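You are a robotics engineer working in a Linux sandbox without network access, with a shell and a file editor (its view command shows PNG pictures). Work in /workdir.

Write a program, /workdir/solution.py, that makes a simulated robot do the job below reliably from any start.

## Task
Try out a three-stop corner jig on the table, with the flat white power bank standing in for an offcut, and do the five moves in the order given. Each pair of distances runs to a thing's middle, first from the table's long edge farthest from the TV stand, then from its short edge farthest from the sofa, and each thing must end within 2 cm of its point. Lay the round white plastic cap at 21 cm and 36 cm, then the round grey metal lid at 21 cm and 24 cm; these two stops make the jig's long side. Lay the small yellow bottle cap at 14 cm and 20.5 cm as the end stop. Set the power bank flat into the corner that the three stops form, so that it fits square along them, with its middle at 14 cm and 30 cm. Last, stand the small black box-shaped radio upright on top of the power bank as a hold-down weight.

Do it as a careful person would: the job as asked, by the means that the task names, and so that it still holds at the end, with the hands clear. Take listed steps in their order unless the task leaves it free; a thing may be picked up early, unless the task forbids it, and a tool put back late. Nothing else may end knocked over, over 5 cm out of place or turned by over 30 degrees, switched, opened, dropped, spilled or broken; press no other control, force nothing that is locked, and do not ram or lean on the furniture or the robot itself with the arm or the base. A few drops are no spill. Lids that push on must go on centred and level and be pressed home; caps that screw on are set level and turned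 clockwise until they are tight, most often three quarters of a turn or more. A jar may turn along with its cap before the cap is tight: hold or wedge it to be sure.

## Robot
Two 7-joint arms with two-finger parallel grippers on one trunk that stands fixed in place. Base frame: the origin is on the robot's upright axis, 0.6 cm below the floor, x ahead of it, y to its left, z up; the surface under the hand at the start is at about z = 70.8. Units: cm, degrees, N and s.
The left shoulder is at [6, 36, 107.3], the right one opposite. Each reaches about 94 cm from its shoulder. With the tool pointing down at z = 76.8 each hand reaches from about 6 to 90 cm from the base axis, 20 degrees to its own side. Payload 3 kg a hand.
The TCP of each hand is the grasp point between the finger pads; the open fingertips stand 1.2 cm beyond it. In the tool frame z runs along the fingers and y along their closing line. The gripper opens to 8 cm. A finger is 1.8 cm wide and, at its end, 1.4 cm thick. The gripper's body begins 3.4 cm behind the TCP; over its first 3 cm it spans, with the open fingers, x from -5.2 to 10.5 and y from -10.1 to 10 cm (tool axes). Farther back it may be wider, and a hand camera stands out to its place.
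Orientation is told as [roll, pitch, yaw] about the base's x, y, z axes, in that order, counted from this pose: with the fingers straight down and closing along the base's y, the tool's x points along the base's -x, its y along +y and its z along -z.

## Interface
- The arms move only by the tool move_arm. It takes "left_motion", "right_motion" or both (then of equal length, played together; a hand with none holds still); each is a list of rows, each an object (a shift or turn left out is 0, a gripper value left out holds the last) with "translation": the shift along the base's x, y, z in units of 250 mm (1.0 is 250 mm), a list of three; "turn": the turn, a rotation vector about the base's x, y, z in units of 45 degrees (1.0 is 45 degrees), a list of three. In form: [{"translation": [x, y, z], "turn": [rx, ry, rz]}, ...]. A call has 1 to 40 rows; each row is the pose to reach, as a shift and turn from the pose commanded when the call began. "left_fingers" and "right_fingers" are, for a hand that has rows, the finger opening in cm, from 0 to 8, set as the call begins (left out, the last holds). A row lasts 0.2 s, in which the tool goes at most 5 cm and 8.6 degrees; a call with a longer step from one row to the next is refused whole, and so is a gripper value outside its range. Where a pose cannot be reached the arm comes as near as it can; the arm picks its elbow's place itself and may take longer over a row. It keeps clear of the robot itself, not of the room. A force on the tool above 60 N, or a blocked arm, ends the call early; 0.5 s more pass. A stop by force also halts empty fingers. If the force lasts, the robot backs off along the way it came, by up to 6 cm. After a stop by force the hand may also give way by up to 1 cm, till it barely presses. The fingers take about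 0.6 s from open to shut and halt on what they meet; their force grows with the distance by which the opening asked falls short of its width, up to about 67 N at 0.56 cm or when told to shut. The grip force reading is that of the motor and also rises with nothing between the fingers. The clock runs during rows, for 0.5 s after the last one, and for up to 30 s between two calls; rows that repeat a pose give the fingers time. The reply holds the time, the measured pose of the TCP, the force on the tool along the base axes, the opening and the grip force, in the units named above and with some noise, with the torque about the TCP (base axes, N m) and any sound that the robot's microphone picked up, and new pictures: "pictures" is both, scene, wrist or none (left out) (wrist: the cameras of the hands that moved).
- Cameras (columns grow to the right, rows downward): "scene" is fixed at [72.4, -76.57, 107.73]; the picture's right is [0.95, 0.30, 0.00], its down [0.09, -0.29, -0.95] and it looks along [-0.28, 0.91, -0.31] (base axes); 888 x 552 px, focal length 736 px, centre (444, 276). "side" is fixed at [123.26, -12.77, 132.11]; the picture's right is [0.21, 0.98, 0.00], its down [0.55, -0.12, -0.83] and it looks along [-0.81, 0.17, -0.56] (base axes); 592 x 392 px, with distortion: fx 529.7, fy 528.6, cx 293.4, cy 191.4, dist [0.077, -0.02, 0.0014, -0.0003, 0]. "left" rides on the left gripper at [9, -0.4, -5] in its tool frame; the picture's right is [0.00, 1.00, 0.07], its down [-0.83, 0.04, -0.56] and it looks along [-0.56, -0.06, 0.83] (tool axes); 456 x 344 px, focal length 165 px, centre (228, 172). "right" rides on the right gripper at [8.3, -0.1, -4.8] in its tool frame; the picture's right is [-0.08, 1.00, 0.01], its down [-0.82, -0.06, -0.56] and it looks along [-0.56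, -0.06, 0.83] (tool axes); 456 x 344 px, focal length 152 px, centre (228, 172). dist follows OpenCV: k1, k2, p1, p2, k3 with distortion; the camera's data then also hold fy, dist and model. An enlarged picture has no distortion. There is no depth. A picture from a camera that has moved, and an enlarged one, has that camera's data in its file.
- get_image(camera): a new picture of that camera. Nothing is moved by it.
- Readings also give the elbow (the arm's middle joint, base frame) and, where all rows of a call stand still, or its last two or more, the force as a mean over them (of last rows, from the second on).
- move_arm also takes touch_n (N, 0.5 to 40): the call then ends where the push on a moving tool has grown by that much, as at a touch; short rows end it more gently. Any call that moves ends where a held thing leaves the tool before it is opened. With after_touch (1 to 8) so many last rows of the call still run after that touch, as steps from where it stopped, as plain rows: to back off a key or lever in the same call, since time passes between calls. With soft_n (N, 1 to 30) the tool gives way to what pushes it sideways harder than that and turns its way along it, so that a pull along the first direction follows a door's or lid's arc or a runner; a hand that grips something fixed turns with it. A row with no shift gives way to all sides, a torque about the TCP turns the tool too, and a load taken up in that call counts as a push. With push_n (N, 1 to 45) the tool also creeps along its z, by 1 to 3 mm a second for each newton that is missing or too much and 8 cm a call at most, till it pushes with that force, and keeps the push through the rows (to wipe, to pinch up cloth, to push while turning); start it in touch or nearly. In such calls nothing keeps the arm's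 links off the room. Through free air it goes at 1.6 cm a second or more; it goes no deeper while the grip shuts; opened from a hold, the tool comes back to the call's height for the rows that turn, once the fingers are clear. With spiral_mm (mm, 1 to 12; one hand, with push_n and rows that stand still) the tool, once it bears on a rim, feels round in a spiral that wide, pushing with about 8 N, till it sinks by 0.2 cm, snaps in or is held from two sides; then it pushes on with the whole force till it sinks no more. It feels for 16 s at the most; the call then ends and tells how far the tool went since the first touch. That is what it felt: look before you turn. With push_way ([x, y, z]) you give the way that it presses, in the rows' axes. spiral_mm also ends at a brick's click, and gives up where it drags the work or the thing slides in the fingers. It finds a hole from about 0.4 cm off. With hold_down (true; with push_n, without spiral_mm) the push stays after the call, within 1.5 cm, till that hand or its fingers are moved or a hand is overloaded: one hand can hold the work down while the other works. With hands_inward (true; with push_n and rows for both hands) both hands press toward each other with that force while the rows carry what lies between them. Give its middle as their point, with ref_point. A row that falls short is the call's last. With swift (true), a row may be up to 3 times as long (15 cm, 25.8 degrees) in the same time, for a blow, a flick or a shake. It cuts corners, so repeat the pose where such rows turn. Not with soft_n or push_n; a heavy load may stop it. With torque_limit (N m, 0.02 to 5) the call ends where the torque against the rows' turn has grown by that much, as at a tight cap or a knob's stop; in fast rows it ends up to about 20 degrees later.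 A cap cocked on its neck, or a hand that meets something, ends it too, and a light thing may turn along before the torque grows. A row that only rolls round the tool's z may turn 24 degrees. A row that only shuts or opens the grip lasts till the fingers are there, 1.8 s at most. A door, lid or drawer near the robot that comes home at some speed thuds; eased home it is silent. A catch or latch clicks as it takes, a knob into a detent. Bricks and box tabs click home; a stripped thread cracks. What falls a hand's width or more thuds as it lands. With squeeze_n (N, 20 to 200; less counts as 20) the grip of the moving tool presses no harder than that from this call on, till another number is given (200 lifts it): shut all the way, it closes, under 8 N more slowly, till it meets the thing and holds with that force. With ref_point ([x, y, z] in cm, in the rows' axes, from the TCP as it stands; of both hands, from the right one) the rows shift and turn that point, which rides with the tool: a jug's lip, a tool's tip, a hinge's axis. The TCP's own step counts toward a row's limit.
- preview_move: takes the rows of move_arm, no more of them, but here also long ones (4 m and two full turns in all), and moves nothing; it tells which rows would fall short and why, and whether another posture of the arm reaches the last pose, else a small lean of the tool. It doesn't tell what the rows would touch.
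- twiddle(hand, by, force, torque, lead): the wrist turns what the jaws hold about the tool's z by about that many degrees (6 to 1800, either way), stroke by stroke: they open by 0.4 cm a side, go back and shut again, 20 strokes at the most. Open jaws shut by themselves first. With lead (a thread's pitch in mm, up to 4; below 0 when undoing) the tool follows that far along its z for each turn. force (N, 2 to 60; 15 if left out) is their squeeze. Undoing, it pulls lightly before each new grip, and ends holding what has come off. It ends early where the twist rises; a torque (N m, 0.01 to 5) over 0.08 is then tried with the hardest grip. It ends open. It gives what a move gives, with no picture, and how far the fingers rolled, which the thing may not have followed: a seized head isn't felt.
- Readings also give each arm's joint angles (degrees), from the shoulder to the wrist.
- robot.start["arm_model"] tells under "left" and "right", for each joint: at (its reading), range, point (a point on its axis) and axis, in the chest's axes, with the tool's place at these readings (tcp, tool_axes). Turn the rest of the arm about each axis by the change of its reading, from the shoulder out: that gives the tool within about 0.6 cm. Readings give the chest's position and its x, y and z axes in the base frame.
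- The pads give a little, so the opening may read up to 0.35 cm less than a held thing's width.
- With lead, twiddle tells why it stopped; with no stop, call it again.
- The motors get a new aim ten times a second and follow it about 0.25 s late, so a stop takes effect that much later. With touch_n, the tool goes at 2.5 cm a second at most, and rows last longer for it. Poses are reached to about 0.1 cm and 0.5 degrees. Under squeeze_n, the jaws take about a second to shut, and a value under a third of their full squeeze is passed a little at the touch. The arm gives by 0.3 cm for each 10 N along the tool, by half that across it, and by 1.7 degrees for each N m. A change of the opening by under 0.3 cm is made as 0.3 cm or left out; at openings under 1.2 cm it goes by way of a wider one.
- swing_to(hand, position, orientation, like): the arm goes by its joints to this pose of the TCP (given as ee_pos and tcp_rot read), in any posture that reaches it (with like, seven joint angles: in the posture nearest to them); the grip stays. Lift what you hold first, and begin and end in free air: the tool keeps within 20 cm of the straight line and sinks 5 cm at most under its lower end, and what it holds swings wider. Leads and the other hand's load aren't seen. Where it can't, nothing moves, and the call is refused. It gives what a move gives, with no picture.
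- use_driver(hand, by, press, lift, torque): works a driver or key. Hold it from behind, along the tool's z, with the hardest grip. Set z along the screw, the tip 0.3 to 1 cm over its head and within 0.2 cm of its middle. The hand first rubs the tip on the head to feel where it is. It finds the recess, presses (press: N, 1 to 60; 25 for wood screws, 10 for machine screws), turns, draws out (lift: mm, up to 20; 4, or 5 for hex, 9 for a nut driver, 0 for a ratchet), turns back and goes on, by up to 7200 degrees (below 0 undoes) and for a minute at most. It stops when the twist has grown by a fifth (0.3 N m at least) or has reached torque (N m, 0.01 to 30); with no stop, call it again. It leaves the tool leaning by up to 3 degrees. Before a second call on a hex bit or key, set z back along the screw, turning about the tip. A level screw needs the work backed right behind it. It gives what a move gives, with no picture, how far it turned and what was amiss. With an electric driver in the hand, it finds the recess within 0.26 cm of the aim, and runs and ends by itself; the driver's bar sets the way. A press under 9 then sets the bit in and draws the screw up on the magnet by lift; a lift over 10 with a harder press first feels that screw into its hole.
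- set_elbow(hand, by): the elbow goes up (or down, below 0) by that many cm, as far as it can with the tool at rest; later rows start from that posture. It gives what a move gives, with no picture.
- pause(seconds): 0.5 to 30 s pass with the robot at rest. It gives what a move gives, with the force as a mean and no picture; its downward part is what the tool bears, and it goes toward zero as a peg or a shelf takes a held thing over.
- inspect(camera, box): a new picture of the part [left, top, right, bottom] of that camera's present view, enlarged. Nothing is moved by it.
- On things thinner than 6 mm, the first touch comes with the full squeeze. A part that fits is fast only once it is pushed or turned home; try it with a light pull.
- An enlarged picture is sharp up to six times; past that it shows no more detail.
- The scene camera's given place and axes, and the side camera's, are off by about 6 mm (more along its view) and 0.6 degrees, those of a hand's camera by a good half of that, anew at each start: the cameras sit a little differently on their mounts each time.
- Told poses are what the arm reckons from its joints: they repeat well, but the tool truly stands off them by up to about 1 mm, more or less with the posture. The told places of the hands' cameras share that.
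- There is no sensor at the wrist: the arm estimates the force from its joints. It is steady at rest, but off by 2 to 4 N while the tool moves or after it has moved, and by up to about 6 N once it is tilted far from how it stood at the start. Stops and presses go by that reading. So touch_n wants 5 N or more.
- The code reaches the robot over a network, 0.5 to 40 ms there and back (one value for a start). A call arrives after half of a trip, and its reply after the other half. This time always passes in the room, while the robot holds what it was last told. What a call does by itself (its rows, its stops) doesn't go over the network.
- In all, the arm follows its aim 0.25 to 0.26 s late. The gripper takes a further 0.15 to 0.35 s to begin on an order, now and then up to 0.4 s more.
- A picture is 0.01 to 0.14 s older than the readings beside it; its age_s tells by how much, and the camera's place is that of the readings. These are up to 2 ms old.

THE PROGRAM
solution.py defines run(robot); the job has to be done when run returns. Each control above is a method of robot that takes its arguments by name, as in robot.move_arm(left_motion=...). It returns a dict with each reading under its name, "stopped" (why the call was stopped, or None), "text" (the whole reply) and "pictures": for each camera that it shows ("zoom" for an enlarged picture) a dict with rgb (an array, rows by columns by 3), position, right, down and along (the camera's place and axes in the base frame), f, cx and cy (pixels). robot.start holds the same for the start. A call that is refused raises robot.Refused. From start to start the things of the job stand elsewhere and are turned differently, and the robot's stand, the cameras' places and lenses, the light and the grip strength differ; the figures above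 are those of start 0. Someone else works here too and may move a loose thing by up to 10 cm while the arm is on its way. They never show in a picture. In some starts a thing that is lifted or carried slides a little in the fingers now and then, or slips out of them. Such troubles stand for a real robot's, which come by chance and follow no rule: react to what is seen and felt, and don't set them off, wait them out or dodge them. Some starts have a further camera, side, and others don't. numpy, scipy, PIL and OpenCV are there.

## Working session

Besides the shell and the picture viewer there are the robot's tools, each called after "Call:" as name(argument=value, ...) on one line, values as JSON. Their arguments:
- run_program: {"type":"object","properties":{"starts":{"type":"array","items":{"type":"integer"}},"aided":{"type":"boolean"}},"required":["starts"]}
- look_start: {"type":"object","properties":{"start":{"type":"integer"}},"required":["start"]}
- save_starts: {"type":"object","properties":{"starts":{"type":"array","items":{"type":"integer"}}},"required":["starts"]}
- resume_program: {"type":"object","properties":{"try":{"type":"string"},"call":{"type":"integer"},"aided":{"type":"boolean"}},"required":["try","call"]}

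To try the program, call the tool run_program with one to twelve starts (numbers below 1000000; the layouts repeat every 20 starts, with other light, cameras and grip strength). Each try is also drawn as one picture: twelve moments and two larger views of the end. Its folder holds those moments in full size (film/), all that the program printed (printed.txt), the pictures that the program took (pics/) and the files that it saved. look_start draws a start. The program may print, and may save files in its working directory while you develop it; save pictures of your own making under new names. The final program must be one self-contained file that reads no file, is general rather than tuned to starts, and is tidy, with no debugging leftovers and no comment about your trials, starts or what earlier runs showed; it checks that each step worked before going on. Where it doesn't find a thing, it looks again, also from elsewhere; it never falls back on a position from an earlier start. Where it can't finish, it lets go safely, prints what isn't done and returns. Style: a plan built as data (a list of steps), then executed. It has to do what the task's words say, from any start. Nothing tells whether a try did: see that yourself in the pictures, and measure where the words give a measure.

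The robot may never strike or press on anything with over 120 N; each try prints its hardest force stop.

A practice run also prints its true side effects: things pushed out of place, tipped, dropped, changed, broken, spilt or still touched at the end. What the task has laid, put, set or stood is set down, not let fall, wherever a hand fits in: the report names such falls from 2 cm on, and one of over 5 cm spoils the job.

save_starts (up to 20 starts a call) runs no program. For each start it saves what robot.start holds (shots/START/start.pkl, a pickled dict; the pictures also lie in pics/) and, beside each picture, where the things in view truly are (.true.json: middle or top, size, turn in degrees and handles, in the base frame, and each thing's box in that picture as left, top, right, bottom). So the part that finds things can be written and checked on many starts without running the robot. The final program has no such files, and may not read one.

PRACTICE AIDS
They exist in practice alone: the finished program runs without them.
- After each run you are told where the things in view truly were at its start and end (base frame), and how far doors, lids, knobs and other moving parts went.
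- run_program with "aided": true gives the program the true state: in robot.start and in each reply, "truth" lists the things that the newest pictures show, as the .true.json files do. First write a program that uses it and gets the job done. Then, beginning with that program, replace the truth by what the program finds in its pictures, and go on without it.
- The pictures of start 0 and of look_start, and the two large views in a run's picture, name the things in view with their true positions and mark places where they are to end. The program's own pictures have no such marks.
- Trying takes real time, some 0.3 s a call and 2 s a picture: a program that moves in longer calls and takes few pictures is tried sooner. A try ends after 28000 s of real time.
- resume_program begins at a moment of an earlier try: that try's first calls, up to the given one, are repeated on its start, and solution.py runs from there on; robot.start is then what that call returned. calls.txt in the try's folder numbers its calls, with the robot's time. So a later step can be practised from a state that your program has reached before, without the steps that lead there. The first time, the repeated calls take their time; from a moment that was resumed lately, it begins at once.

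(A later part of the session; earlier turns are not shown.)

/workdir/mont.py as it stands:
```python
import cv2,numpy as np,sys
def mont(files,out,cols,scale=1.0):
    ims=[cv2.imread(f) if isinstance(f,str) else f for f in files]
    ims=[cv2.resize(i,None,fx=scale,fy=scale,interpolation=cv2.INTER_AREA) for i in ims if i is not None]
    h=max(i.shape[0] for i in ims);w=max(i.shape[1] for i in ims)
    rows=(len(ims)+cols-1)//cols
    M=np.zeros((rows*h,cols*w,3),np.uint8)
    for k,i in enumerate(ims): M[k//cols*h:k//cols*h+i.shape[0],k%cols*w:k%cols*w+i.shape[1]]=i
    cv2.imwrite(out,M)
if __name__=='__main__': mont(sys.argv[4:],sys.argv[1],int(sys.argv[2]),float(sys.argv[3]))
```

View /workdir/v/scene.png

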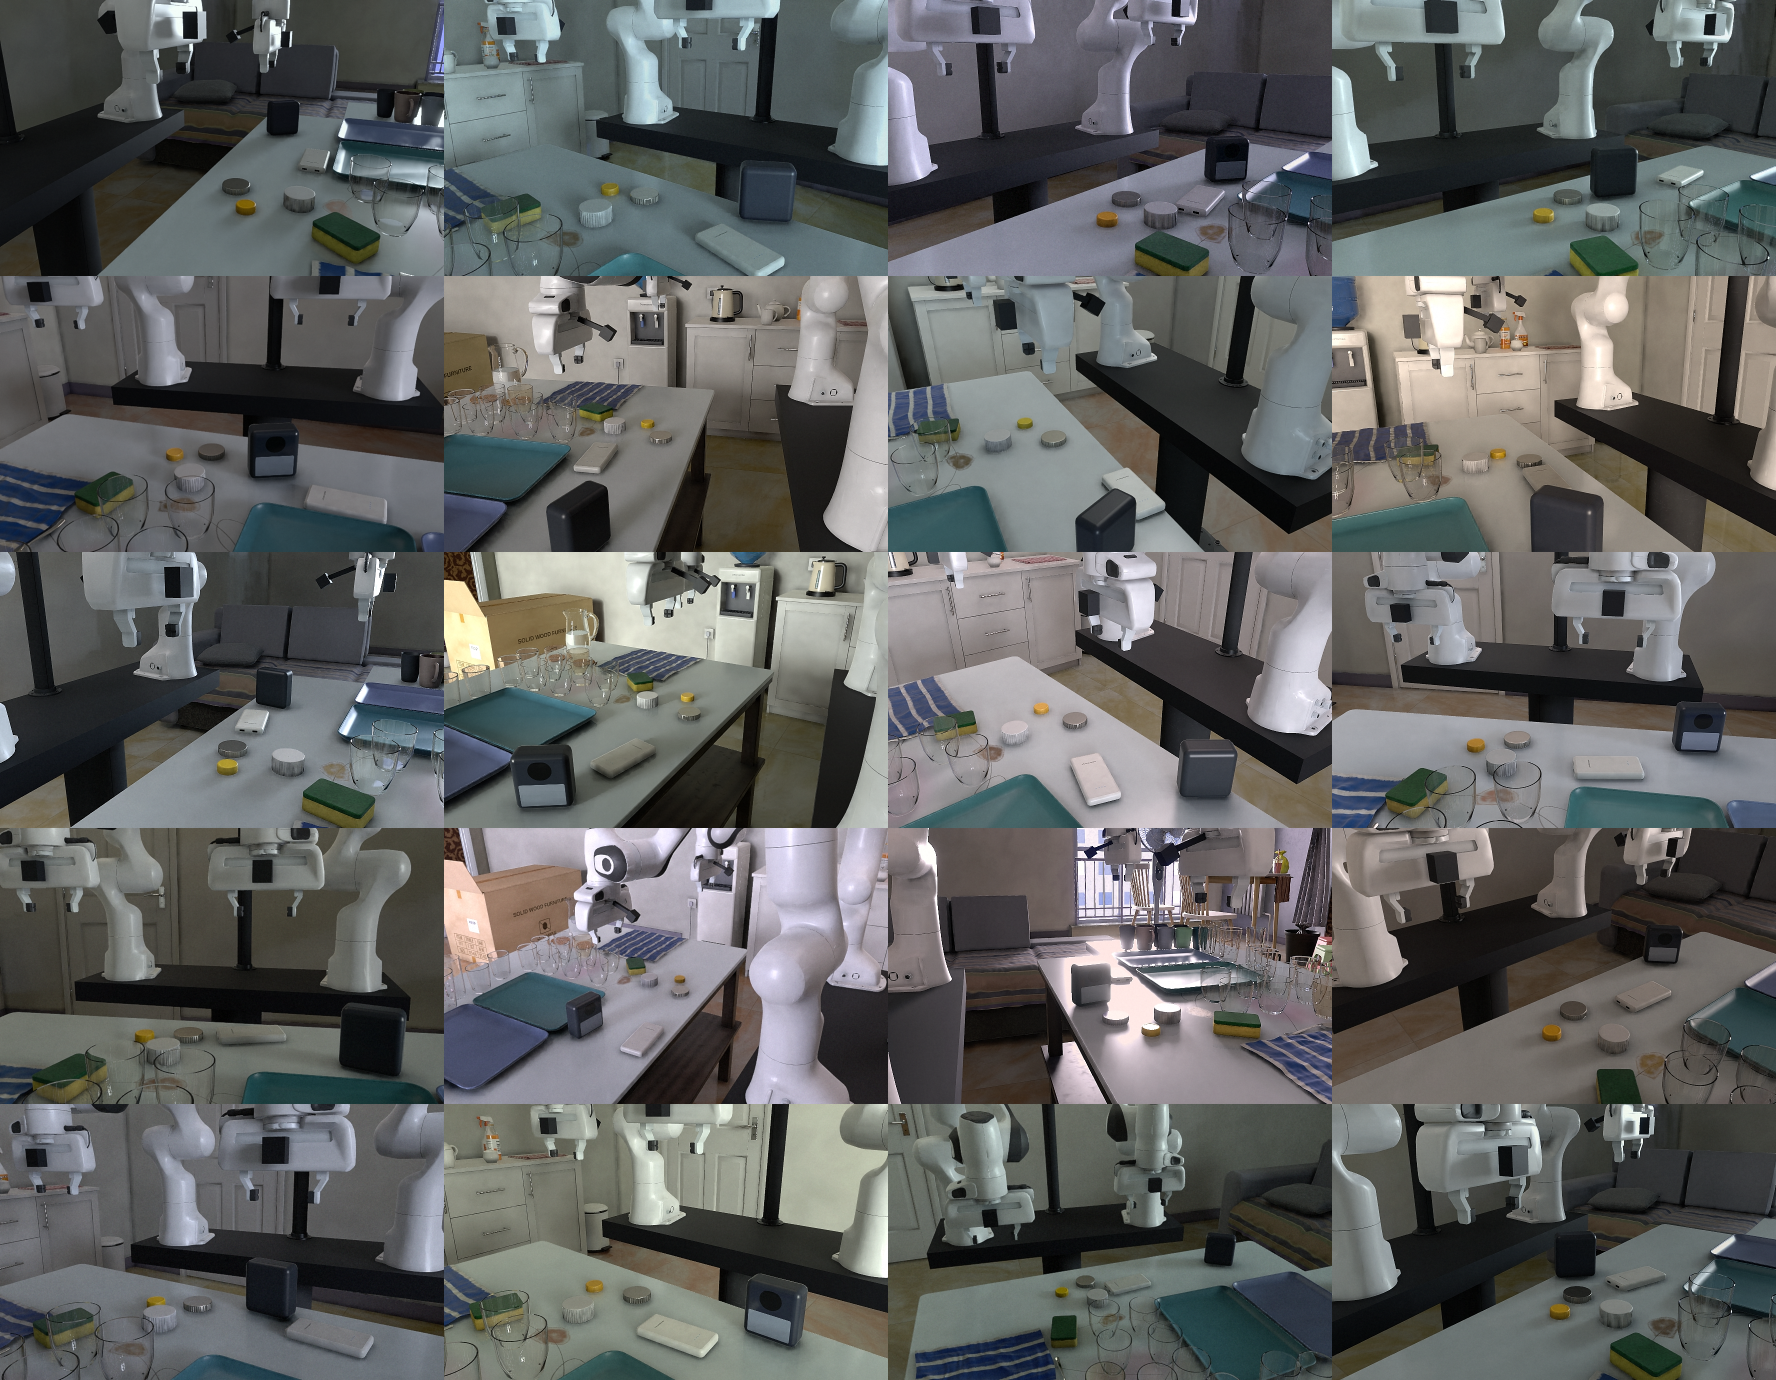

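View /workdir/v/right.png

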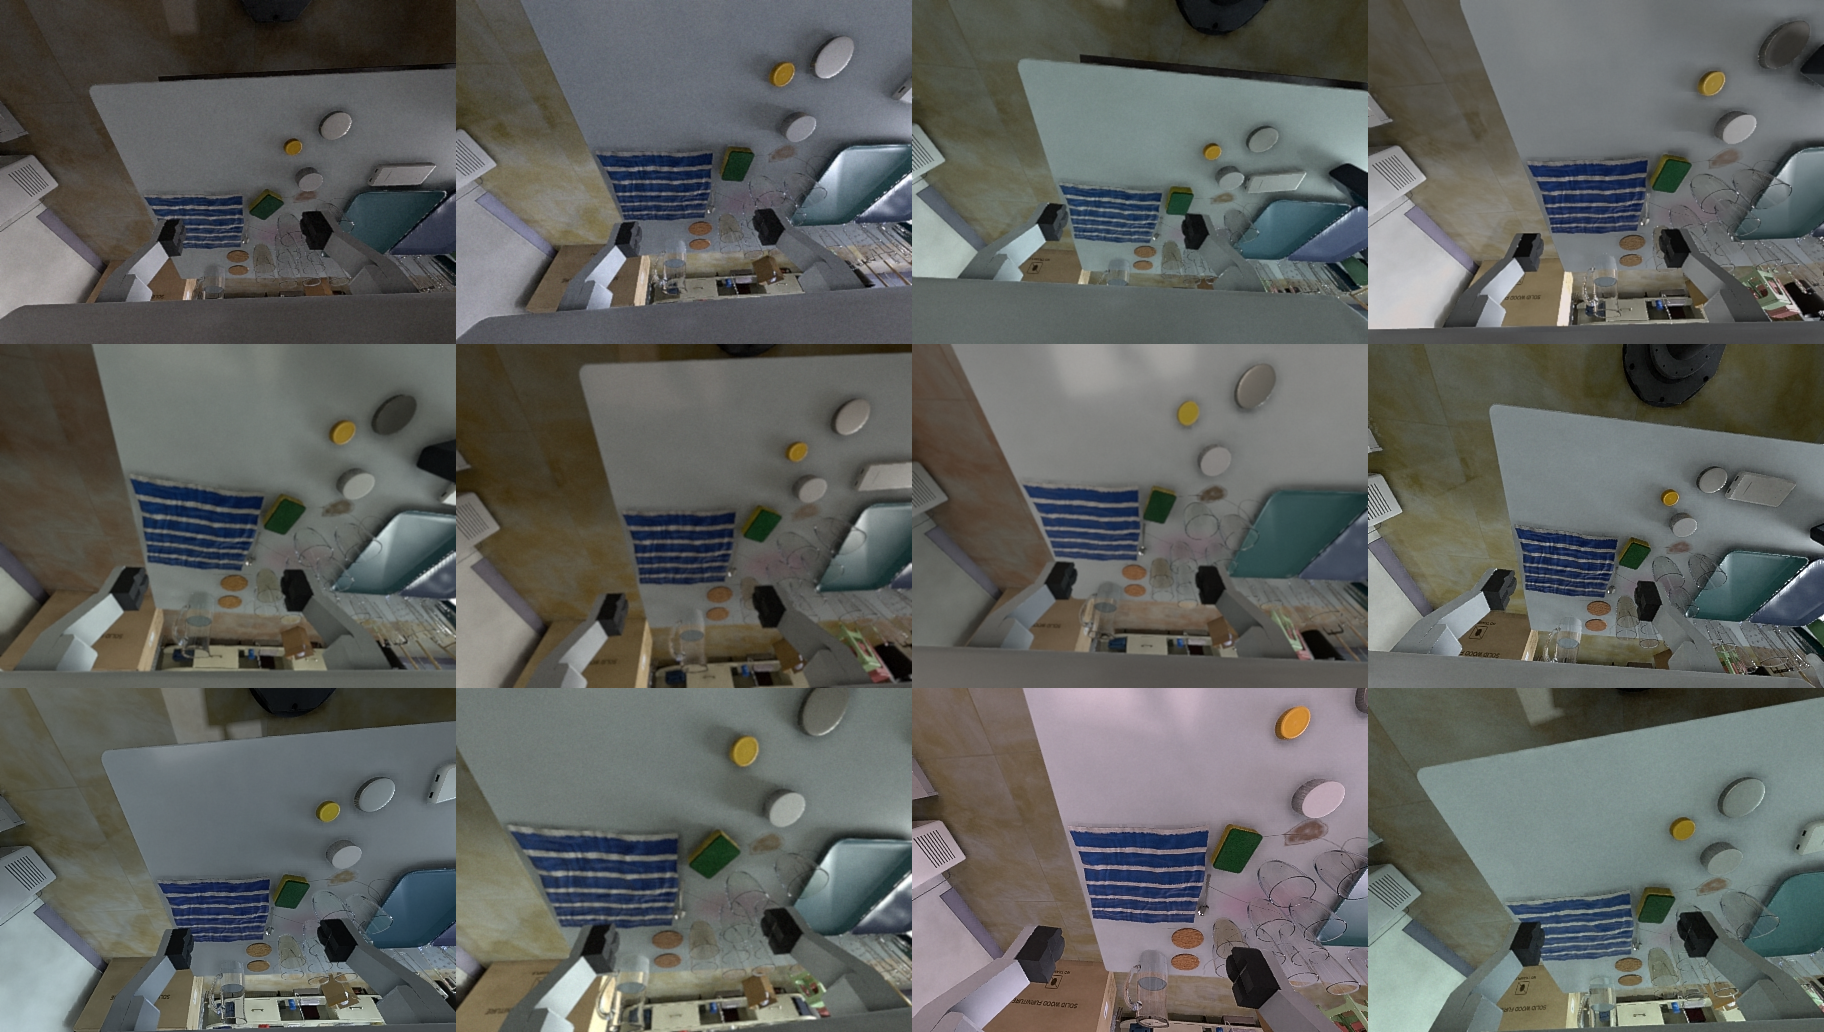

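```bash
cd /workdir; cat > solution.py <<'E'
import numpy as np, pickle
from scipy.spatial.transform import Rotation as Rot
def run(robot):
    st=robot.start
    P={h:np.array(st[h+'_ee_pos']) for h in('left','right')}
    R={h:Rot.from_euler('xyz',st[h+'_tcp_rot'],degrees=True) for h in P}
    def rows(h,p,e,step=4.0):
        d=np.array(p)-P[h]; r=Rot.from_euler('xyz',e,degrees=True); w=(r*R[h].inv()).as_rotvec(degrees=True)
        n=int(max(np.linalg.norm(d)/step,np.linalg.norm(w)/7))+1
        return [dict(translation=list(d*k/n/25),turn=list(w*k/n/45)) for k in range(1,n+1)],r
    def go(h,p,e,step=4.0,**kw):
        rw,r=rows(h,p,e,step)
        o=robot.move_arm(**{h+'_motion':rw},**kw); P[h]=np.array(p,float);R[h]=r
        print(h,p,e,o['time'],o[h+'_ee_pos'],o[h+'_tcp_rot'],o[h+'_ft_force'],o['stopped'])
        return o
    out={}
    o=go('right',(40,-20,105),(0,20,0),pictures='wrist'); print(o['text']); print(o.keys()); out['a']=o
    o=robot.get_image(camera='right'); print(o['text'],o.keys()); out['b']=o
    o=robot.inspect(camera='right',box=[0,0,456,344]); print(o['text'],o.keys()); out['c']=o
    o=robot.inspect(camera='right',box=[250,100,400,220]); print(o['text']); out['d']=o
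    o=robot.inspect(camera='scene',box=[400,0,650,160]); print(o['text']); out['e']=o
    for p,e in [((55,-26,72.3),(0,0,-90)),((55,-26,82),(0,0,-90)),((60,-36,82),(0,0,-90)),((55,-10,82),(0,0,100))]:
        o=robot.preview_move(left_motion=rows('left',p,e,10)[0]); print(p,e,o)
    go('right',(48,-30,75),(0,0,0))
    o=go('right',(48,-30,70),(0,0,0),step=0.2,touch_n=6); print(o['text'])
    o=robot.pause(seconds=0.5); print(o['text'])
    o=robot.move_arm(right_motion=[dict(translation=[0,0,0.1])]); print(o['text'])
    P['right']=np.array(o['right_ee_pos'])
    go('right',(48,-30,90),(0,0,0))
    go('right',(30,-50,100),(0,0,0))
    for p,e in [((55,-26,72.3),(0,0,-90)),((55,-26,82),(0,0,-90)),((60,-36,82),(0,0,-90)),((55,-10,82),(0,0,100))]:
        o=robot.preview_move(left_motion=rows('left',p,e,10)[0]); print(p,e,o)
    o=go('left',(67,18.7,86),(0,0,-93),pictures='wrist'); out['f']=o
    o=robot.inspect(camera='left',box=[128,50,328,250]); out['g']=o
    o=robot.inspect(camera='side',box=[280,50,592,330]); out['h']=o
    o=robot.inspect(camera='scene',box=[450,0,800,330]); out['i']=o
    pickle.dump(out,open('out.pkl','wb'))
E
```

```text
(no output)
```

Call:
run_program(starts=[0], aided=true)

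```text
start 0: the program ran to its end; ended at 17 s after 23 calls; force stops 0; side effects: none; picture: runs/002_start0/film.png
truly, at the start (base frame, cm): lid middle [66.1, -6.2, 72.3], turned -150.0 degrees; table top [87.9, 4.9, 70.8], turned -93.0 degrees; small tin lid middle [51.8, -3.0, 71.5], turned -50.0 degrees; lid middle [56.3, -11.5, 71.6], turned -60.0 degrees; power bank middle [67.1, 18.7, 71.6], turned -3.0 degrees; small radio middle [54.8, 41.9, 76.3], turned -147.0 degrees; dimpled glass middle [79.3, 1.8, 75.1], turned -119.0 degrees; sponge middle [75.0, -17.4, 72.4]; tray middle [90.9, 20.6, 71.9], turned -94.0 degrees
truly, at the end (base frame, cm): lid middle [66.1, -6.2, 72.3], turned -150.0 degrees; table top [87.9, 4.9, 70.8], turned -93.0 degrees; small tin lid middle [51.8, -3.0, 71.5], turned -50.0 degrees; lid middle [56.3, -11.5, 71.6], turned -60.0 degrees; power bank middle [67.1, 18.7, 71.6], turned -3.0 degrees; small radio middle [54.8, 41.9, 76.3], turned -147.0 degrees; dimpled glass middle [79.3, 1.8, 75.1], turned -119.0 degrees; tray middle [90.9, 20.6, 71.9], turned -94.0 degrees; dimpled glass middle [93.7, 0.1, 75.1], turned -153.0 degrees; dimpled glass middle [83.1, -9.9, 75.1], turned -78.0 degrees; sponge middle [75.0, -17.4, 72.4]; dimpled glass middle [93.7, -10.0, 75.1], turned -78.0 degrees; tray middle [91.5, 48.1, 71.9], turned -94.0 degrees; dimpled glass middle [103.7, 0.5, 75.1], turned -78.0 degrees
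by 2.9 cm and 5.0 degrees; no clear posture reaches the last pose from here)', 'left hand would fall short': 'row 11, 12, 13 (row 11: the arm is stretched; short by 2.9 cm and 5.0 degrees; no clear posture reaches the last pose from here)', 'truth': [{'name': 'lid', 'centre': [66.1, -6.2, 72.3], 'size': [6.2, 6.2, 3.0], 'yaw': -150.0, 'tilt': 0, 'foot_top_z': [70.8, 73.8]}, {'name': 'table', 'top': [87.9, 4.9, 70.8], 'size': [124.1, 91.0], 'yaw': -93.0}, {'name': 'small tin lid', 'centre': [51.8, -3.0, 71.5], 'size': [6.2, 6.2, 1.4], 'yaw': -50.0, 'tilt': 0, 'foot_top_z': [70.8, 72.2]}, {'name': 'lid', 'centre': [56.3, -11.5, 71.6], 'size': [4.1, 4.1, 1.5], 'yaw': -60.0, 'tilt': 0, 'foot_top_z': [70.8, 72.3]}, {'name': 'power bank', 'centre': [67.1, 18.7, 71.6], 'size': [6.8, 14.0, 1.6], 'yaw': -3.0, 'tilt': 0, 'foot_top_z': [70.8, 72.4]}, {'name': 'small radio', 'centre': [54.8, 41.9, 76.3], 'size': [10.0, 5.0, 11.0], 'yaw': -147.0, 'tilt': 0, 'foot_top_z': [70.8, 81.8]}, {'name': 'dimpled glass', 'centre': [79.3, 1.8, 75.1], 'size': [8.0, 7.8, 8.5], 'yaw': -119.0, 'tilt': 0, 'foot_top_z': [70.8, 79.3]}, {'name': 'tray', 'centre': [90.9, 20.6, 71.9], 'size': [26.0, 37.0, 2.1], 'yaw': -94.0, 'tilt': 0, 'foot_top_z': [70.8, 72.9]}], 'pictures': {}}
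(55, -10, 82) (0, 0, 100) {'stopped': None, 'text': 'every row is in reach', 'every row is in reach': '', 'truth': [{'name': 'lid', 'centre': [66.1, -6.2, 72.3], 'size': [6.2, 6.2, 3.0], 'yaw': -150.0, 'tilt': 0, 'foot_top_z': [70.8, 73.8]}, {'name': 'table', 'top': [87.9, 4.9, 70.8], 'size': [124.1, 91.0], 'yaw': -93.0}, {'name': 'small tin lid', 'centre': [51.8, -3.0, 71.5], 'size': [6.2, 6.2, 1.4], 'yaw': -50.0, 'tilt': 0, 'foot_top_z': [70.8, 72.2]}, {'name': 'lid', 'centre': [56.3, -11.5, 71.6], 'size': [4.1, 4.1, 1.5], 'yaw': -60.0, 'tilt': 0, 'foot_top_z': [70.8, 72.3]}, {'name': 'power bank', 'centre': [67.1, 18.7, 71.6], 'size': [6.8, 14.0, 1.6], 'yaw': -3.0, 'tilt': 0, 'foot_top_z': [70.8, 72.4]}, {'name': 'small radio', 'centre': [54.8, 41.9, 76.3], 'size': [10.0, 5.0, 11.0], 'yaw': -147.0, 'tilt': 0, 'foot_top_z': [70.8, 81.8]}, {'name': 'dimpled glass', 'centre': [79.3, 1.8, 75.1], 'size': [8.0, 7.8, 8.5], 'yaw': -119.0, 'tilt': 0, 'foot_top_z': [70.8, 79.3]}, {'name': 'tray', 'centre': [90.9, 20.6, 71.9], 'size': [26.0, 37.0, 2.1], 'yaw': -94.0, 'tilt': 0, 'foot_top_z': [70.8, 72.9]}], 'pictures': {}}
left (67, 18.7, 86) (0, 0, -93) 16.8 [67.04, 18.64, 85.97] [0.1, 0.1, -93.3] [0.1, -1.0, 1.5] None
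```

```bash
cd /workdir; ls runs/002_start0 runs/002_start0/pics; sed "s/, 'truth'.*//" runs/002_start0/printed.txt | cut -c1-330 | grep -v -e ^chest -e _elbow: -e _torque:; python3 -c "
import pickle
o=pickle.load(open('runs/002_start0/out.pkl','rb'))
for k,v in o.items():
    for c,p in v['pictures'].items(): print(k,c,{a:(b if a!='rgb' else b.shape) for a,b in p.items()})
"
```

```text
runs/002_start0:
calls.txt
film
film.png
out.pkl
pics
printed.txt
solution.py

runs/002_start0/pics:
000_left.json
000_left.png
000_right.json
000_right.png
000_scene.json
000_scene.png
000_side.json
000_side.png
001_right.json
001_right.png
002_right.json
002_right.png
003_zoom.json
003_zoom.png
004_zoom.json
004_zoom.png
005_zoom.json
005_zoom.png
022_left.json
022_left.png
023_zoom.json
023_zoom.png
024_zoom.json
024_zoom.png
025_zoom.json
025_zoom.png
right (40, -20, 105) (0, 20, 0) 1.1 [39.96, -19.98, 104.94] [-0.3, 19.7, -0.2] [0.3, 0.9, 0.2] None
time: 1.1
left_ee_pos: [54.1, 17.02, 96.17]
left_tcp_rot: [0.0, 0.0, 0.0]
left_ft_force: [-0.2, 0.0, 0.6]
left_grip_width: 8.0
left_gripper_force: 0.0
left_joint angles: [16.5, 3.3, 5.0, 132.1, -0.4, 44.7, 21.9]
right_ee_pos: [39.96, -19.98, 104.94]
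right_tcp_rot: [-0.3, 19.7, -0.2]
right_ft_force: [0.3, 0.9, 0.2]
right_grip_width: 8.0
right_gripper_force: 0.1
right_joint angles: [10.8, -17.6, 10.3, 138.1, 9.8, 78.1, 16.7]
right joints allow a turn about the tool's z of: [110.0, -230.0]
dict_keys(['stopped', 'text', 'time', 'left_ee_pos', 'left_tcp_rot', 'left_ft_force', 'left_torque', 'left_grip_width', 'left_gripper_force', 'left_joint angles', 'left_elbow', 'right_ee_pos', 'right_tcp_rot', 'right_ft_force', 'right_torque', 'right_grip_width', 'right_gripper_force', 'right_joint angles', 'right_elbow', "right
taken dict_keys(['stopped', 'text', 'taken'
1.00 times; it has an f, cx and cy of its own dict_keys(['stopped', 'text', '1.00 times; it has an f, cx and cy of its own'
2.87 times; it has an f, cx and cy of its own
3.45 times; it has an f, cx and cy of its own
(55, -26, 72.3) (0, 0, -90) {'stopped': None, 'text': 'every row is in reach', 'every row is in reach': ''
(55, -26, 82) (0, 0, -90) {'stopped': None, 'text': 'left hand would fall short: row 9, 10, 11, 12, 13 (row 9: the arm would meet the other arm; short by 2.3 cm and 5.0 degrees; no clear posture reaches the last pose from here; it does with the tool turned by [-30.0, 0.0, 0.0] degrees about the base axes)', 'left hand would fall
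(60, -36, 82) (0, 0, -90) {'stopped': None, 'text': 'left hand would fall short: row 8, 9, 10, 11, 12, 13 (row 8: the arm would meet the other arm; short by 4.3 cm and 7.0 degrees; no clear posture reaches the last pose from here)', 'left hand would fall short': 'row 8, 9, 10, 11, 12, 13 (row 8: the arm would meet the other arm;
(55, -10, 82) (0, 0, 100) {'stopped': None, 'text': 'left hand would fall short: row 13, 14, 15 (row 13: the arm would meet the other arm; short by 2.2 cm and 7.0 degrees; another posture of the arm reaches the last pose)', 'left hand would fall short': 'row 13, 14, 15 (row 13: the arm would meet the other arm; short by 2.2 cm a
right (48, -30, 75) (0, 0, 0) 3.8 [47.98, -30.03, 75.02] [-0.1, -0.1, 0.2] [0.4, -1.1, -0.4] None
right (48, -30, 70) (0, 0, 0) 7.9 [48.04, -30.02, 72.06] [0.0, -0.1, 0.2] [-0.8, -0.8, 0.2] stopped in row 18 (right hand): the force on the tool changed by as much as was asked; the commanded pose now lies on the row's line, as far along as the tool got
time: 7.9
left_ee_pos: [54.08, 17.02, 96.18]
left_tcp_rot: [0.0, 0.0, 0.0]
left_ft_force: [1.4, -0.3, 1.4]
left_grip_width: 8.0
left_gripper_force: 0.1
left_joint angles: [16.5, 3.3, 5.0, 132.1, -0.4, 44.7, 21.9]
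right_ee_pos: [48.04, -30.02, 72.06]
right_tcp_rot: [0.0, -0.1, 0.2]
right_ft_force: [-0.8, -0.8, 0.2]
right_grip_width: 8.0
right_gripper_force: 0.0
right_joint angles: [6.5, 30.1, 0.6, 146.3, -5.2, 3.6, 12.0]
right joints allow a turn about the tool's z of: [160.0, -270.0]
stopped in row 18 (right hand): the force on the tool changed by as much as was asked; the commanded pose now lies on the row's line, as far along as the tool got
time: 8.9
left_ee_pos: [54.09, 17.03, 96.18]
left_tcp_rot: [0.0, 0.0, 0.0]
left_ft_force: [1.4, -0.4, 1.4]
left_mean force: [1.41, -0.37, 1.45]
left_grip_width: 8.0
left_gripper_force: 0.2
left_joint angles: [16.5, 3.3, 5.0, 132.1, -0.4, 44.7, 21.9]
right_ee_pos: [48.04, -30.02, 72.06]
right_tcp_rot: [-0.1, -0.1, 0.2]
right_ft_force: [-0.7, -0.9, 0.3]
right_mean force: [-0.69, -0.77, 0.37]
right_grip_width: 8.0
right_gripper_force: 0.0
right_joint angles: [6.6, 30.1, 0.5, 146.3, -5.3, 3.6, 12.1]
time: 9.8
left_ee_pos: [54.08, 17.02, 96.18]
left_tcp_rot: [0.0, 0.0, 0.0]
left_ft_force: [2.2, -0.4, 1.5]
left_grip_width: 8.0
left_gripper_force: 0.1
left_joint angles: [16.5, 3.3, 5.0, 132.1, -0.4, 44.7, 21.9]
right_ee_pos: [48.01, -29.97, 74.57]
right_tcp_rot: [-0.1, -0.1, 0.2]
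right_ft_force: [0.1, -0.4, -0.1]
right_grip_width: 8.0
right_gripper_force: 0.1
right_joint angles: [6.0, 25.2, 1.1, 148.1, -5.0, 6.6, 11.9]
right joints allow a turn about the tool's z of: [160.0, -270.0]
right (48, -30, 90) (0, 0, 0) 11.1 [47.92, -30.02, 89.96] [-0.1, -0.2, 0.2] [0.1, -0.9, 0.8] None
right (30, -50, 100) (0, 0, 0) 13.3 [29.94, -49.97, 99.92] [0.1, -0.3, 0.2] [0.2, 0.4, 0.7] None
(55, -26, 72.3) (0, 0, -90) {'stopped': None, 'text': 'every row is in reach', 'every row is in reach': ''
(55, -26, 82) (0, 0, -90) {'stopped': None, 'text': 'every row is in reach', 'every row is in reach': ''
(60, -36, 82) (0, 0, -90) {'stopped': None, 'text': 'left hand would fall short: row 11, 12, 13 (row 11: the arm is stretched; short by 2.9 cm and 5.0 degrees; no clear posture reaches the last pose from here)', 'left hand would fall short': 'row 11, 12, 13 (row 11: the arm is stretched; short by 2.9 cm and 5.0 degrees; no clear
(55, -10, 82) (0, 0, 100) {'stopped': None, 'text': 'every row is in reach', 'every row is in reach': ''
left (67, 18.7, 86) (0, 0, -93) 16.8 [67.04, 18.64, 85.97] [0.1, 0.1, -93.3] [0.1, -1.0, 1.5] None
a right {'position': array([ 33.71, -20.17, 112.21]), 'right': array([ 0.0764,  0.9962, -0.0416]), 'down': array([ 0.9656, -0.0635,  0.2523]), 'along': array([ 0.2487, -0.0594, -0.9667]), 'f': 151.8, 'cx': 228.0, 'cy': 172.0, 'age_s': 0.022, 'rgb': (344, 456, 3)}
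b right {'position': array([ 33.71, -20.16, 112.21]), 'right': array([ 0.0763,  0.9962, -0.0414]), 'down': array([ 0.9657, -0.0635,  0.2517]), 'along': array([ 0.2482, -0.0592, -0.9669]), 'f': 151.8, 'cx': 228.0, 'cy': 172.0, 'age_s': 0.019, 'rgb': (344, 456, 3)}
c zoom {'position': array([ 33.71, -20.15, 112.21]), 'right': array([ 0.0763,  0.9962, -0.0413]), 'down': array([ 0.9658, -0.0635,  0.2515]), 'along': array([ 0.2479, -0.0591, -0.967 ]), 'f': 151.8, 'cx': 228.0, 'cy': 172.0, 'age_s': 0.039, 'rgb': (344, 456, 3)}
d zoom {'position': array([ 33.71, -20.15, 112.22]), 'right': array([ 0.0762,  0.9962, -0.0411]), 'down': array([ 0.9659, -0.0634,  0.2513]), 'along': array([ 0.2477, -0.0589, -0.967 ]), 'f': 435.3, 'cx': -50.1, 'cy': 206.4, 'age_s': 0.036, 'rgb': (344, 456, 3)}
e zoom {'position': array([ 72.4 , -76.57, 107.73]), 'right': array([0.9545, 0.2982, 0.    ]), 'down': array([ 0.0915, -0.2929, -0.9517]), 'along': array([-0.2838,  0.9084, -0.3069]), 'f': 2538.7, 'cx': 164.6, 'cy': 952.2, 'age_s': 0.112, 'rgb': (552, 888, 3)}
f left {'position': array([67.07, 27.71, 90.99]), 'right': array([ 0.9962, -0.0585, -0.0654]), 'down': array([-0.0123, -0.83  ,  0.5576]), 'along': array([-0.0868, -0.5547, -0.8276]), 'f': 164.7, 'cx': 228.0, 'cy': 172.0, 'age_s': 0.04, 'rgb': (344, 456, 3)}
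g zoom {'position': array([67.07, 27.71, 90.99]), 'right': array([ 0.9962, -0.0584, -0.0654]), 'down': array([-0.0122, -0.8301,  0.5576]), 'along': array([-0.0868, -0.5546, -0.8276]), 'f': 283.3, 'cx': 228.0, 'cy': 209.8, 'age_s': 0.017, 'rgb': (344, 456, 3)}
h zoom {'position': array([123.26, -12.77, 132.11]), 'right': array([0.2079, 0.9782, 0.    ]), 'down': array([ 0.548 , -0.1165, -0.8283]), 'along': array([-0.8102,  0.1722, -0.5603]), 'f': 744.8, 'cx': 166.6, 'cy': 198.3, 'age_s': 0.078, 'rgb': (393, 592, 3)}
i zoom {'position': array([ 72.4 , -76.57, 107.73]), 'right': array([0.9545, 0.2982, 0.    ]), 'down': array([ 0.0915, -0.2929, -0.9517]), 'along': array([-0.2838,  0.9084, -0.3069]), 'f': 1230.9, 'cx': 145.3, 'cy': 461.7, 'age_s': 0.092, 'rgb': (552, 888, 3)}
```

```bash
cd /workdir; P=runs/002_start0/pics; python3 mont.py v/a.png 4 1 $P/001_right.png $P/004_zoom.png $P/022_left.png $P/023_zoom.png; python3 mont.py v/b.png 3 0.68 $P/005_zoom.png $P/025_zoom.png $P/024_zoom.png;  python3 mont.py v/a.png 1 1 v/a.png v/b.png
```

```text
(no output)
```

View /workdir/v/a.png

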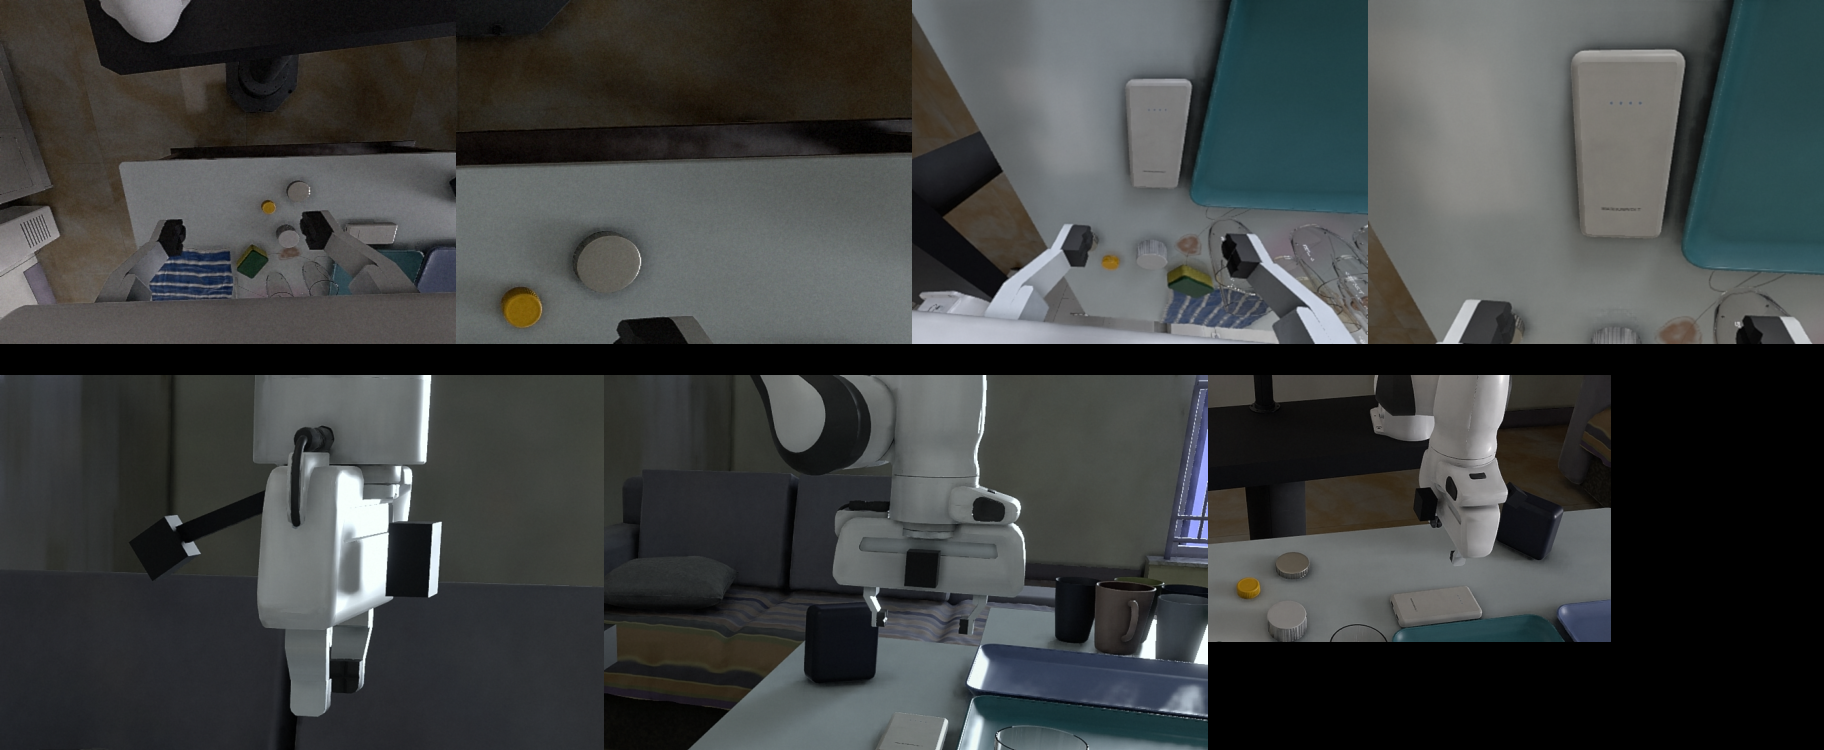

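```bash
cd /workdir; python3 - <<'E'
import pickle,numpy as np
from scipy.spatial.transform import Rotation as Rot
for s in range(20):
    st=pickle.load(open(f'shots/{s}/start.pkl','rb'))
    o=[]
    for h in('left','right'):
        p=st['pictures'][h]; o+=[p['rgb'].shape[:2],p['f'],'dist' in p,(p['position']-st[h+'_ee_pos']).round(1),p['along'].round(2)]
    print(s,*o)
E
cat > solution.py <<'E'
import numpy as np, pickle
from scipy.spatial.transform import Rotation as Rot
def run(robot):
    S={'o':robot.start}; out=[]; T={}
    def note(o):
        for t in o.get('truth',[]):
            n=t['name']
            if n=='lid': n='white' if t['size'][0]>5 else 'yellow'
            T[n]=t
    note(robot.start)
    def go(tag,goals,step=4.5,**kw):
        D={}
        for h,(p,e) in goals.items():
            d=np.array(p)-S['o'][h+'_ee_pos']; w=(Rot.from_euler('xyz',e,degrees=True)*Rot.from_euler('xyz',S['o'][h+'_tcp_rot'],degrees=True).inv()).as_rotvec(degrees=True)
            D[h]=d,w
        n=int(max(max(np.linalg.norm(d)/step,np.linalg.norm(w)/8) for d,w in D.values()))+1
        a={h+'_motion':[dict(translation=list(d*min(k,n)/n/25),turn=list(w*min(k,n)/n/45)) for k in range(1,n+2)] for h,(d,w) in D.items()}
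        if tag: kw['pictures']='wrist'
        o=S['o']=robot.move_arm(**a,**kw); note(o)
        for h,(p,e) in goals.items():
            print(tag,h,np.round(p,1),np.round(e),'err',np.round(np.array(o[h+'_ee_pos'])-p,2),np.round(np.array(o[h+'_tcp_rot'])-e,1),o[h+'_joint angles'],o['stopped'])
            if tag: out.append(dict(tag=tag,hand=h,pic=o['pictures'][h],pos=o[h+'_ee_pos'],rot=o[h+'_tcp_rot'],width=o[h+'_grip_width'],truth=dict(T)))
    for x,y,pitch in [(58,18,20),(38,18,0),(38,50,0),(58,42,20)]:
        go('survey',{'left':((x,y,102),(0,pitch,0)),'right':((x,-y,102),(0,pitch,0))})
    z=T['table']['top'][2]
    park={'left':((30,50,102),(0,0,0)),'right':((30,-50,102),(0,0,0))}
    go(None,park)
    for h,s in(('right',1),('left',-1)):
        for yaw,f,l,up in [(-30,9,0,16),(-30,-6,10,28),(50,9,-12,16),(50,-6,0,16),(130,9,10,28),(130,9,0,16)]:
            yaw*=s;a=np.radians(yaw);c=np.array(T['yellow']['centre'])
            p=(c[0]+f*np.cos(a)-s*l*np.sin(a),c[1]+f*np.sin(a)+s*l*np.cos(a),z+up)
            go('cal',{h:(p,(0,0,yaw))})
        for n in (['white','small tin lid'] if s>0 else ['power bank','small radio']):
            t=T[n];c=t['centre']
            yaw=40 if s>0 else (t['yaw']-90 if n=='power bank' else (t['yaw']+130)%180-130)
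            a=np.radians(yaw)
            for f in (9,0):
                go(n+str(f),{h:((c[0]+f*np.cos(a),c[1]+f*np.sin(a),z+(22 if 'radio' in n else 15)),(0,0,yaw))})
        go(None,{h:park[h]})
    pickle.dump(out,open('out.pkl','wb'))
E
```

```text
0 (344, 456) 164.7 False [-9.1 -0.5  5. ] [ 0.56 -0.06 -0.83] (344, 456) 151.8 False [-8.3 -0.2  4.7] [ 0.56 -0.05 -0.83]
1 (344, 456) 159.3 False [-8.5 -0.3  4.8] [ 0.57  0.05 -0.82] (344, 456) 150.2 False [-9.1 -0.2  4.7] [ 0.62 -0.04 -0.79]
2 (344, 456) 176.8 False [-9.5  0.4  5.3] [ 0.63 -0.02 -0.78] (344, 456) 159.8 False [-8.6 -0.   5.1] [ 0.6   0.06 -0.8 ]
3 (344, 456) 160.3 False [-9.4  0.5  4.9] [ 0.52  0.06 -0.85] (344, 456) 154.6 False [-9.2  0.1  4.6] [ 0.56 -0.02 -0.82]
4 (344, 456) 178.9 False [-8.5 -0.7  4.8] [ 0.55 -0.03 -0.84] (344, 456) 171.6 False [-8.5  0.4  4.6] [ 0.6   0.03 -0.8 ]
5 (344, 456) 180.4 False [-8.5 -0.5  4.9] [ 0.56 -0.01 -0.83] (344, 456) 164.3 False [-9.4 -0.5  5.2] [ 0.52  0.01 -0.86]
6 (344, 456) 188.8 False [-9.3  0.   4.9] [ 0.49  0.04 -0.87] (344, 456) 157.2 False [-9.2  0.1  5. ] [ 0.59 -0.01 -0.81]
7 (344, 456) 171.9 False [-8.6  0.   4.9] [ 0.61  0.07 -0.79] (344, 456) 160.6 False [-8.7  0.3  5. ] [ 0.5   0.03 -0.86]
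8 (344, 456) 187.2 False [-8.6  0.1  4.9] [ 0.54  0.01 -0.84] (344, 456) 160.7 False [-9.3 -0.7  4.9] [ 0.55 -0.06 -0.83]
9 (344, 456) 162.3 False [-8.5  0.3  4.8] [ 0.54  0.04 -0.84] (344, 456) 175.7 False [-8.3 -0.7  4.6] [ 0.58  0.05 -0.81]
10 (344, 456) 183.1 False [-9.5  0.   5.2] [ 0.62 -0.04 -0.78] (344, 456) 178.8 False [-8.2 -0.2  4.6] [ 0.52 -0.04 -0.85]
11 (344, 456) 156.0 False [-8.7  0.4  5.1] [ 0.6  -0.01 -0.8 ] (344, 456) 165.6 False [-9.  -0.3  5.1] [ 0.56 -0.03 -0.83]
12 (344, 456) 162.4 False [-9.1  0.   5.1] [ 0.58 -0.02 -0.81] (344, 456) 157.7 False [-9.5 -0.3  5.1] [ 0.53 -0.04 -0.85]
13 (344, 456) 167.4 False [-8.3  0.   4.7] [ 0.62  0.   -0.78] (344, 456) 169.2 False [-8.7 -0.   4.8] [ 0.58  0.   -0.81]
14 (344, 456) 175.4 False [-9.2 -0.1  4.8] [ 0.57 -0.01 -0.82] (344, 456) 162.3 False [-9.  -0.6  4.9] [ 0.49  0.   -0.87]
15 (344, 456) 188.1 False [-8.6 -0.2  4.6] [ 0.58  0.02 -0.82] (344, 456) 188.3 False [-9.1  0.1  4.7] [ 0.6   0.06 -0.8 ]
16 (344, 456) 181.1 False [-8.9 -0.5  4.9] [ 0.59 -0.06 -0.8 ] (344, 456) 153.6 False [-8.6  0.1  4.7] [ 0.57 -0.05 -0.82]
17 (344, 456) 155.4 False [-8.7 -0.7  5. ] [ 0.51  0.01 -0.86] (344, 456) 181.2 False [-9.  -0.   5.1] [ 0.59 -0.03 -0.81]
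18 (344, 456) 155.0 False [-8.8 -0.2  5. ] [ 0.54 -0.05 -0.84] (344, 456) 176.2 False [-9.1 -0.7  4.9] [ 0.62  0.05 -0.78]
19 (344, 456) 155.0 False [-8.7  0.   4.8] [ 0.55 -0.04 -0.83] (344, 456) 149.7 False [-9.  -0.3  5. ] [ 0.5   0.04 -0.86]
```

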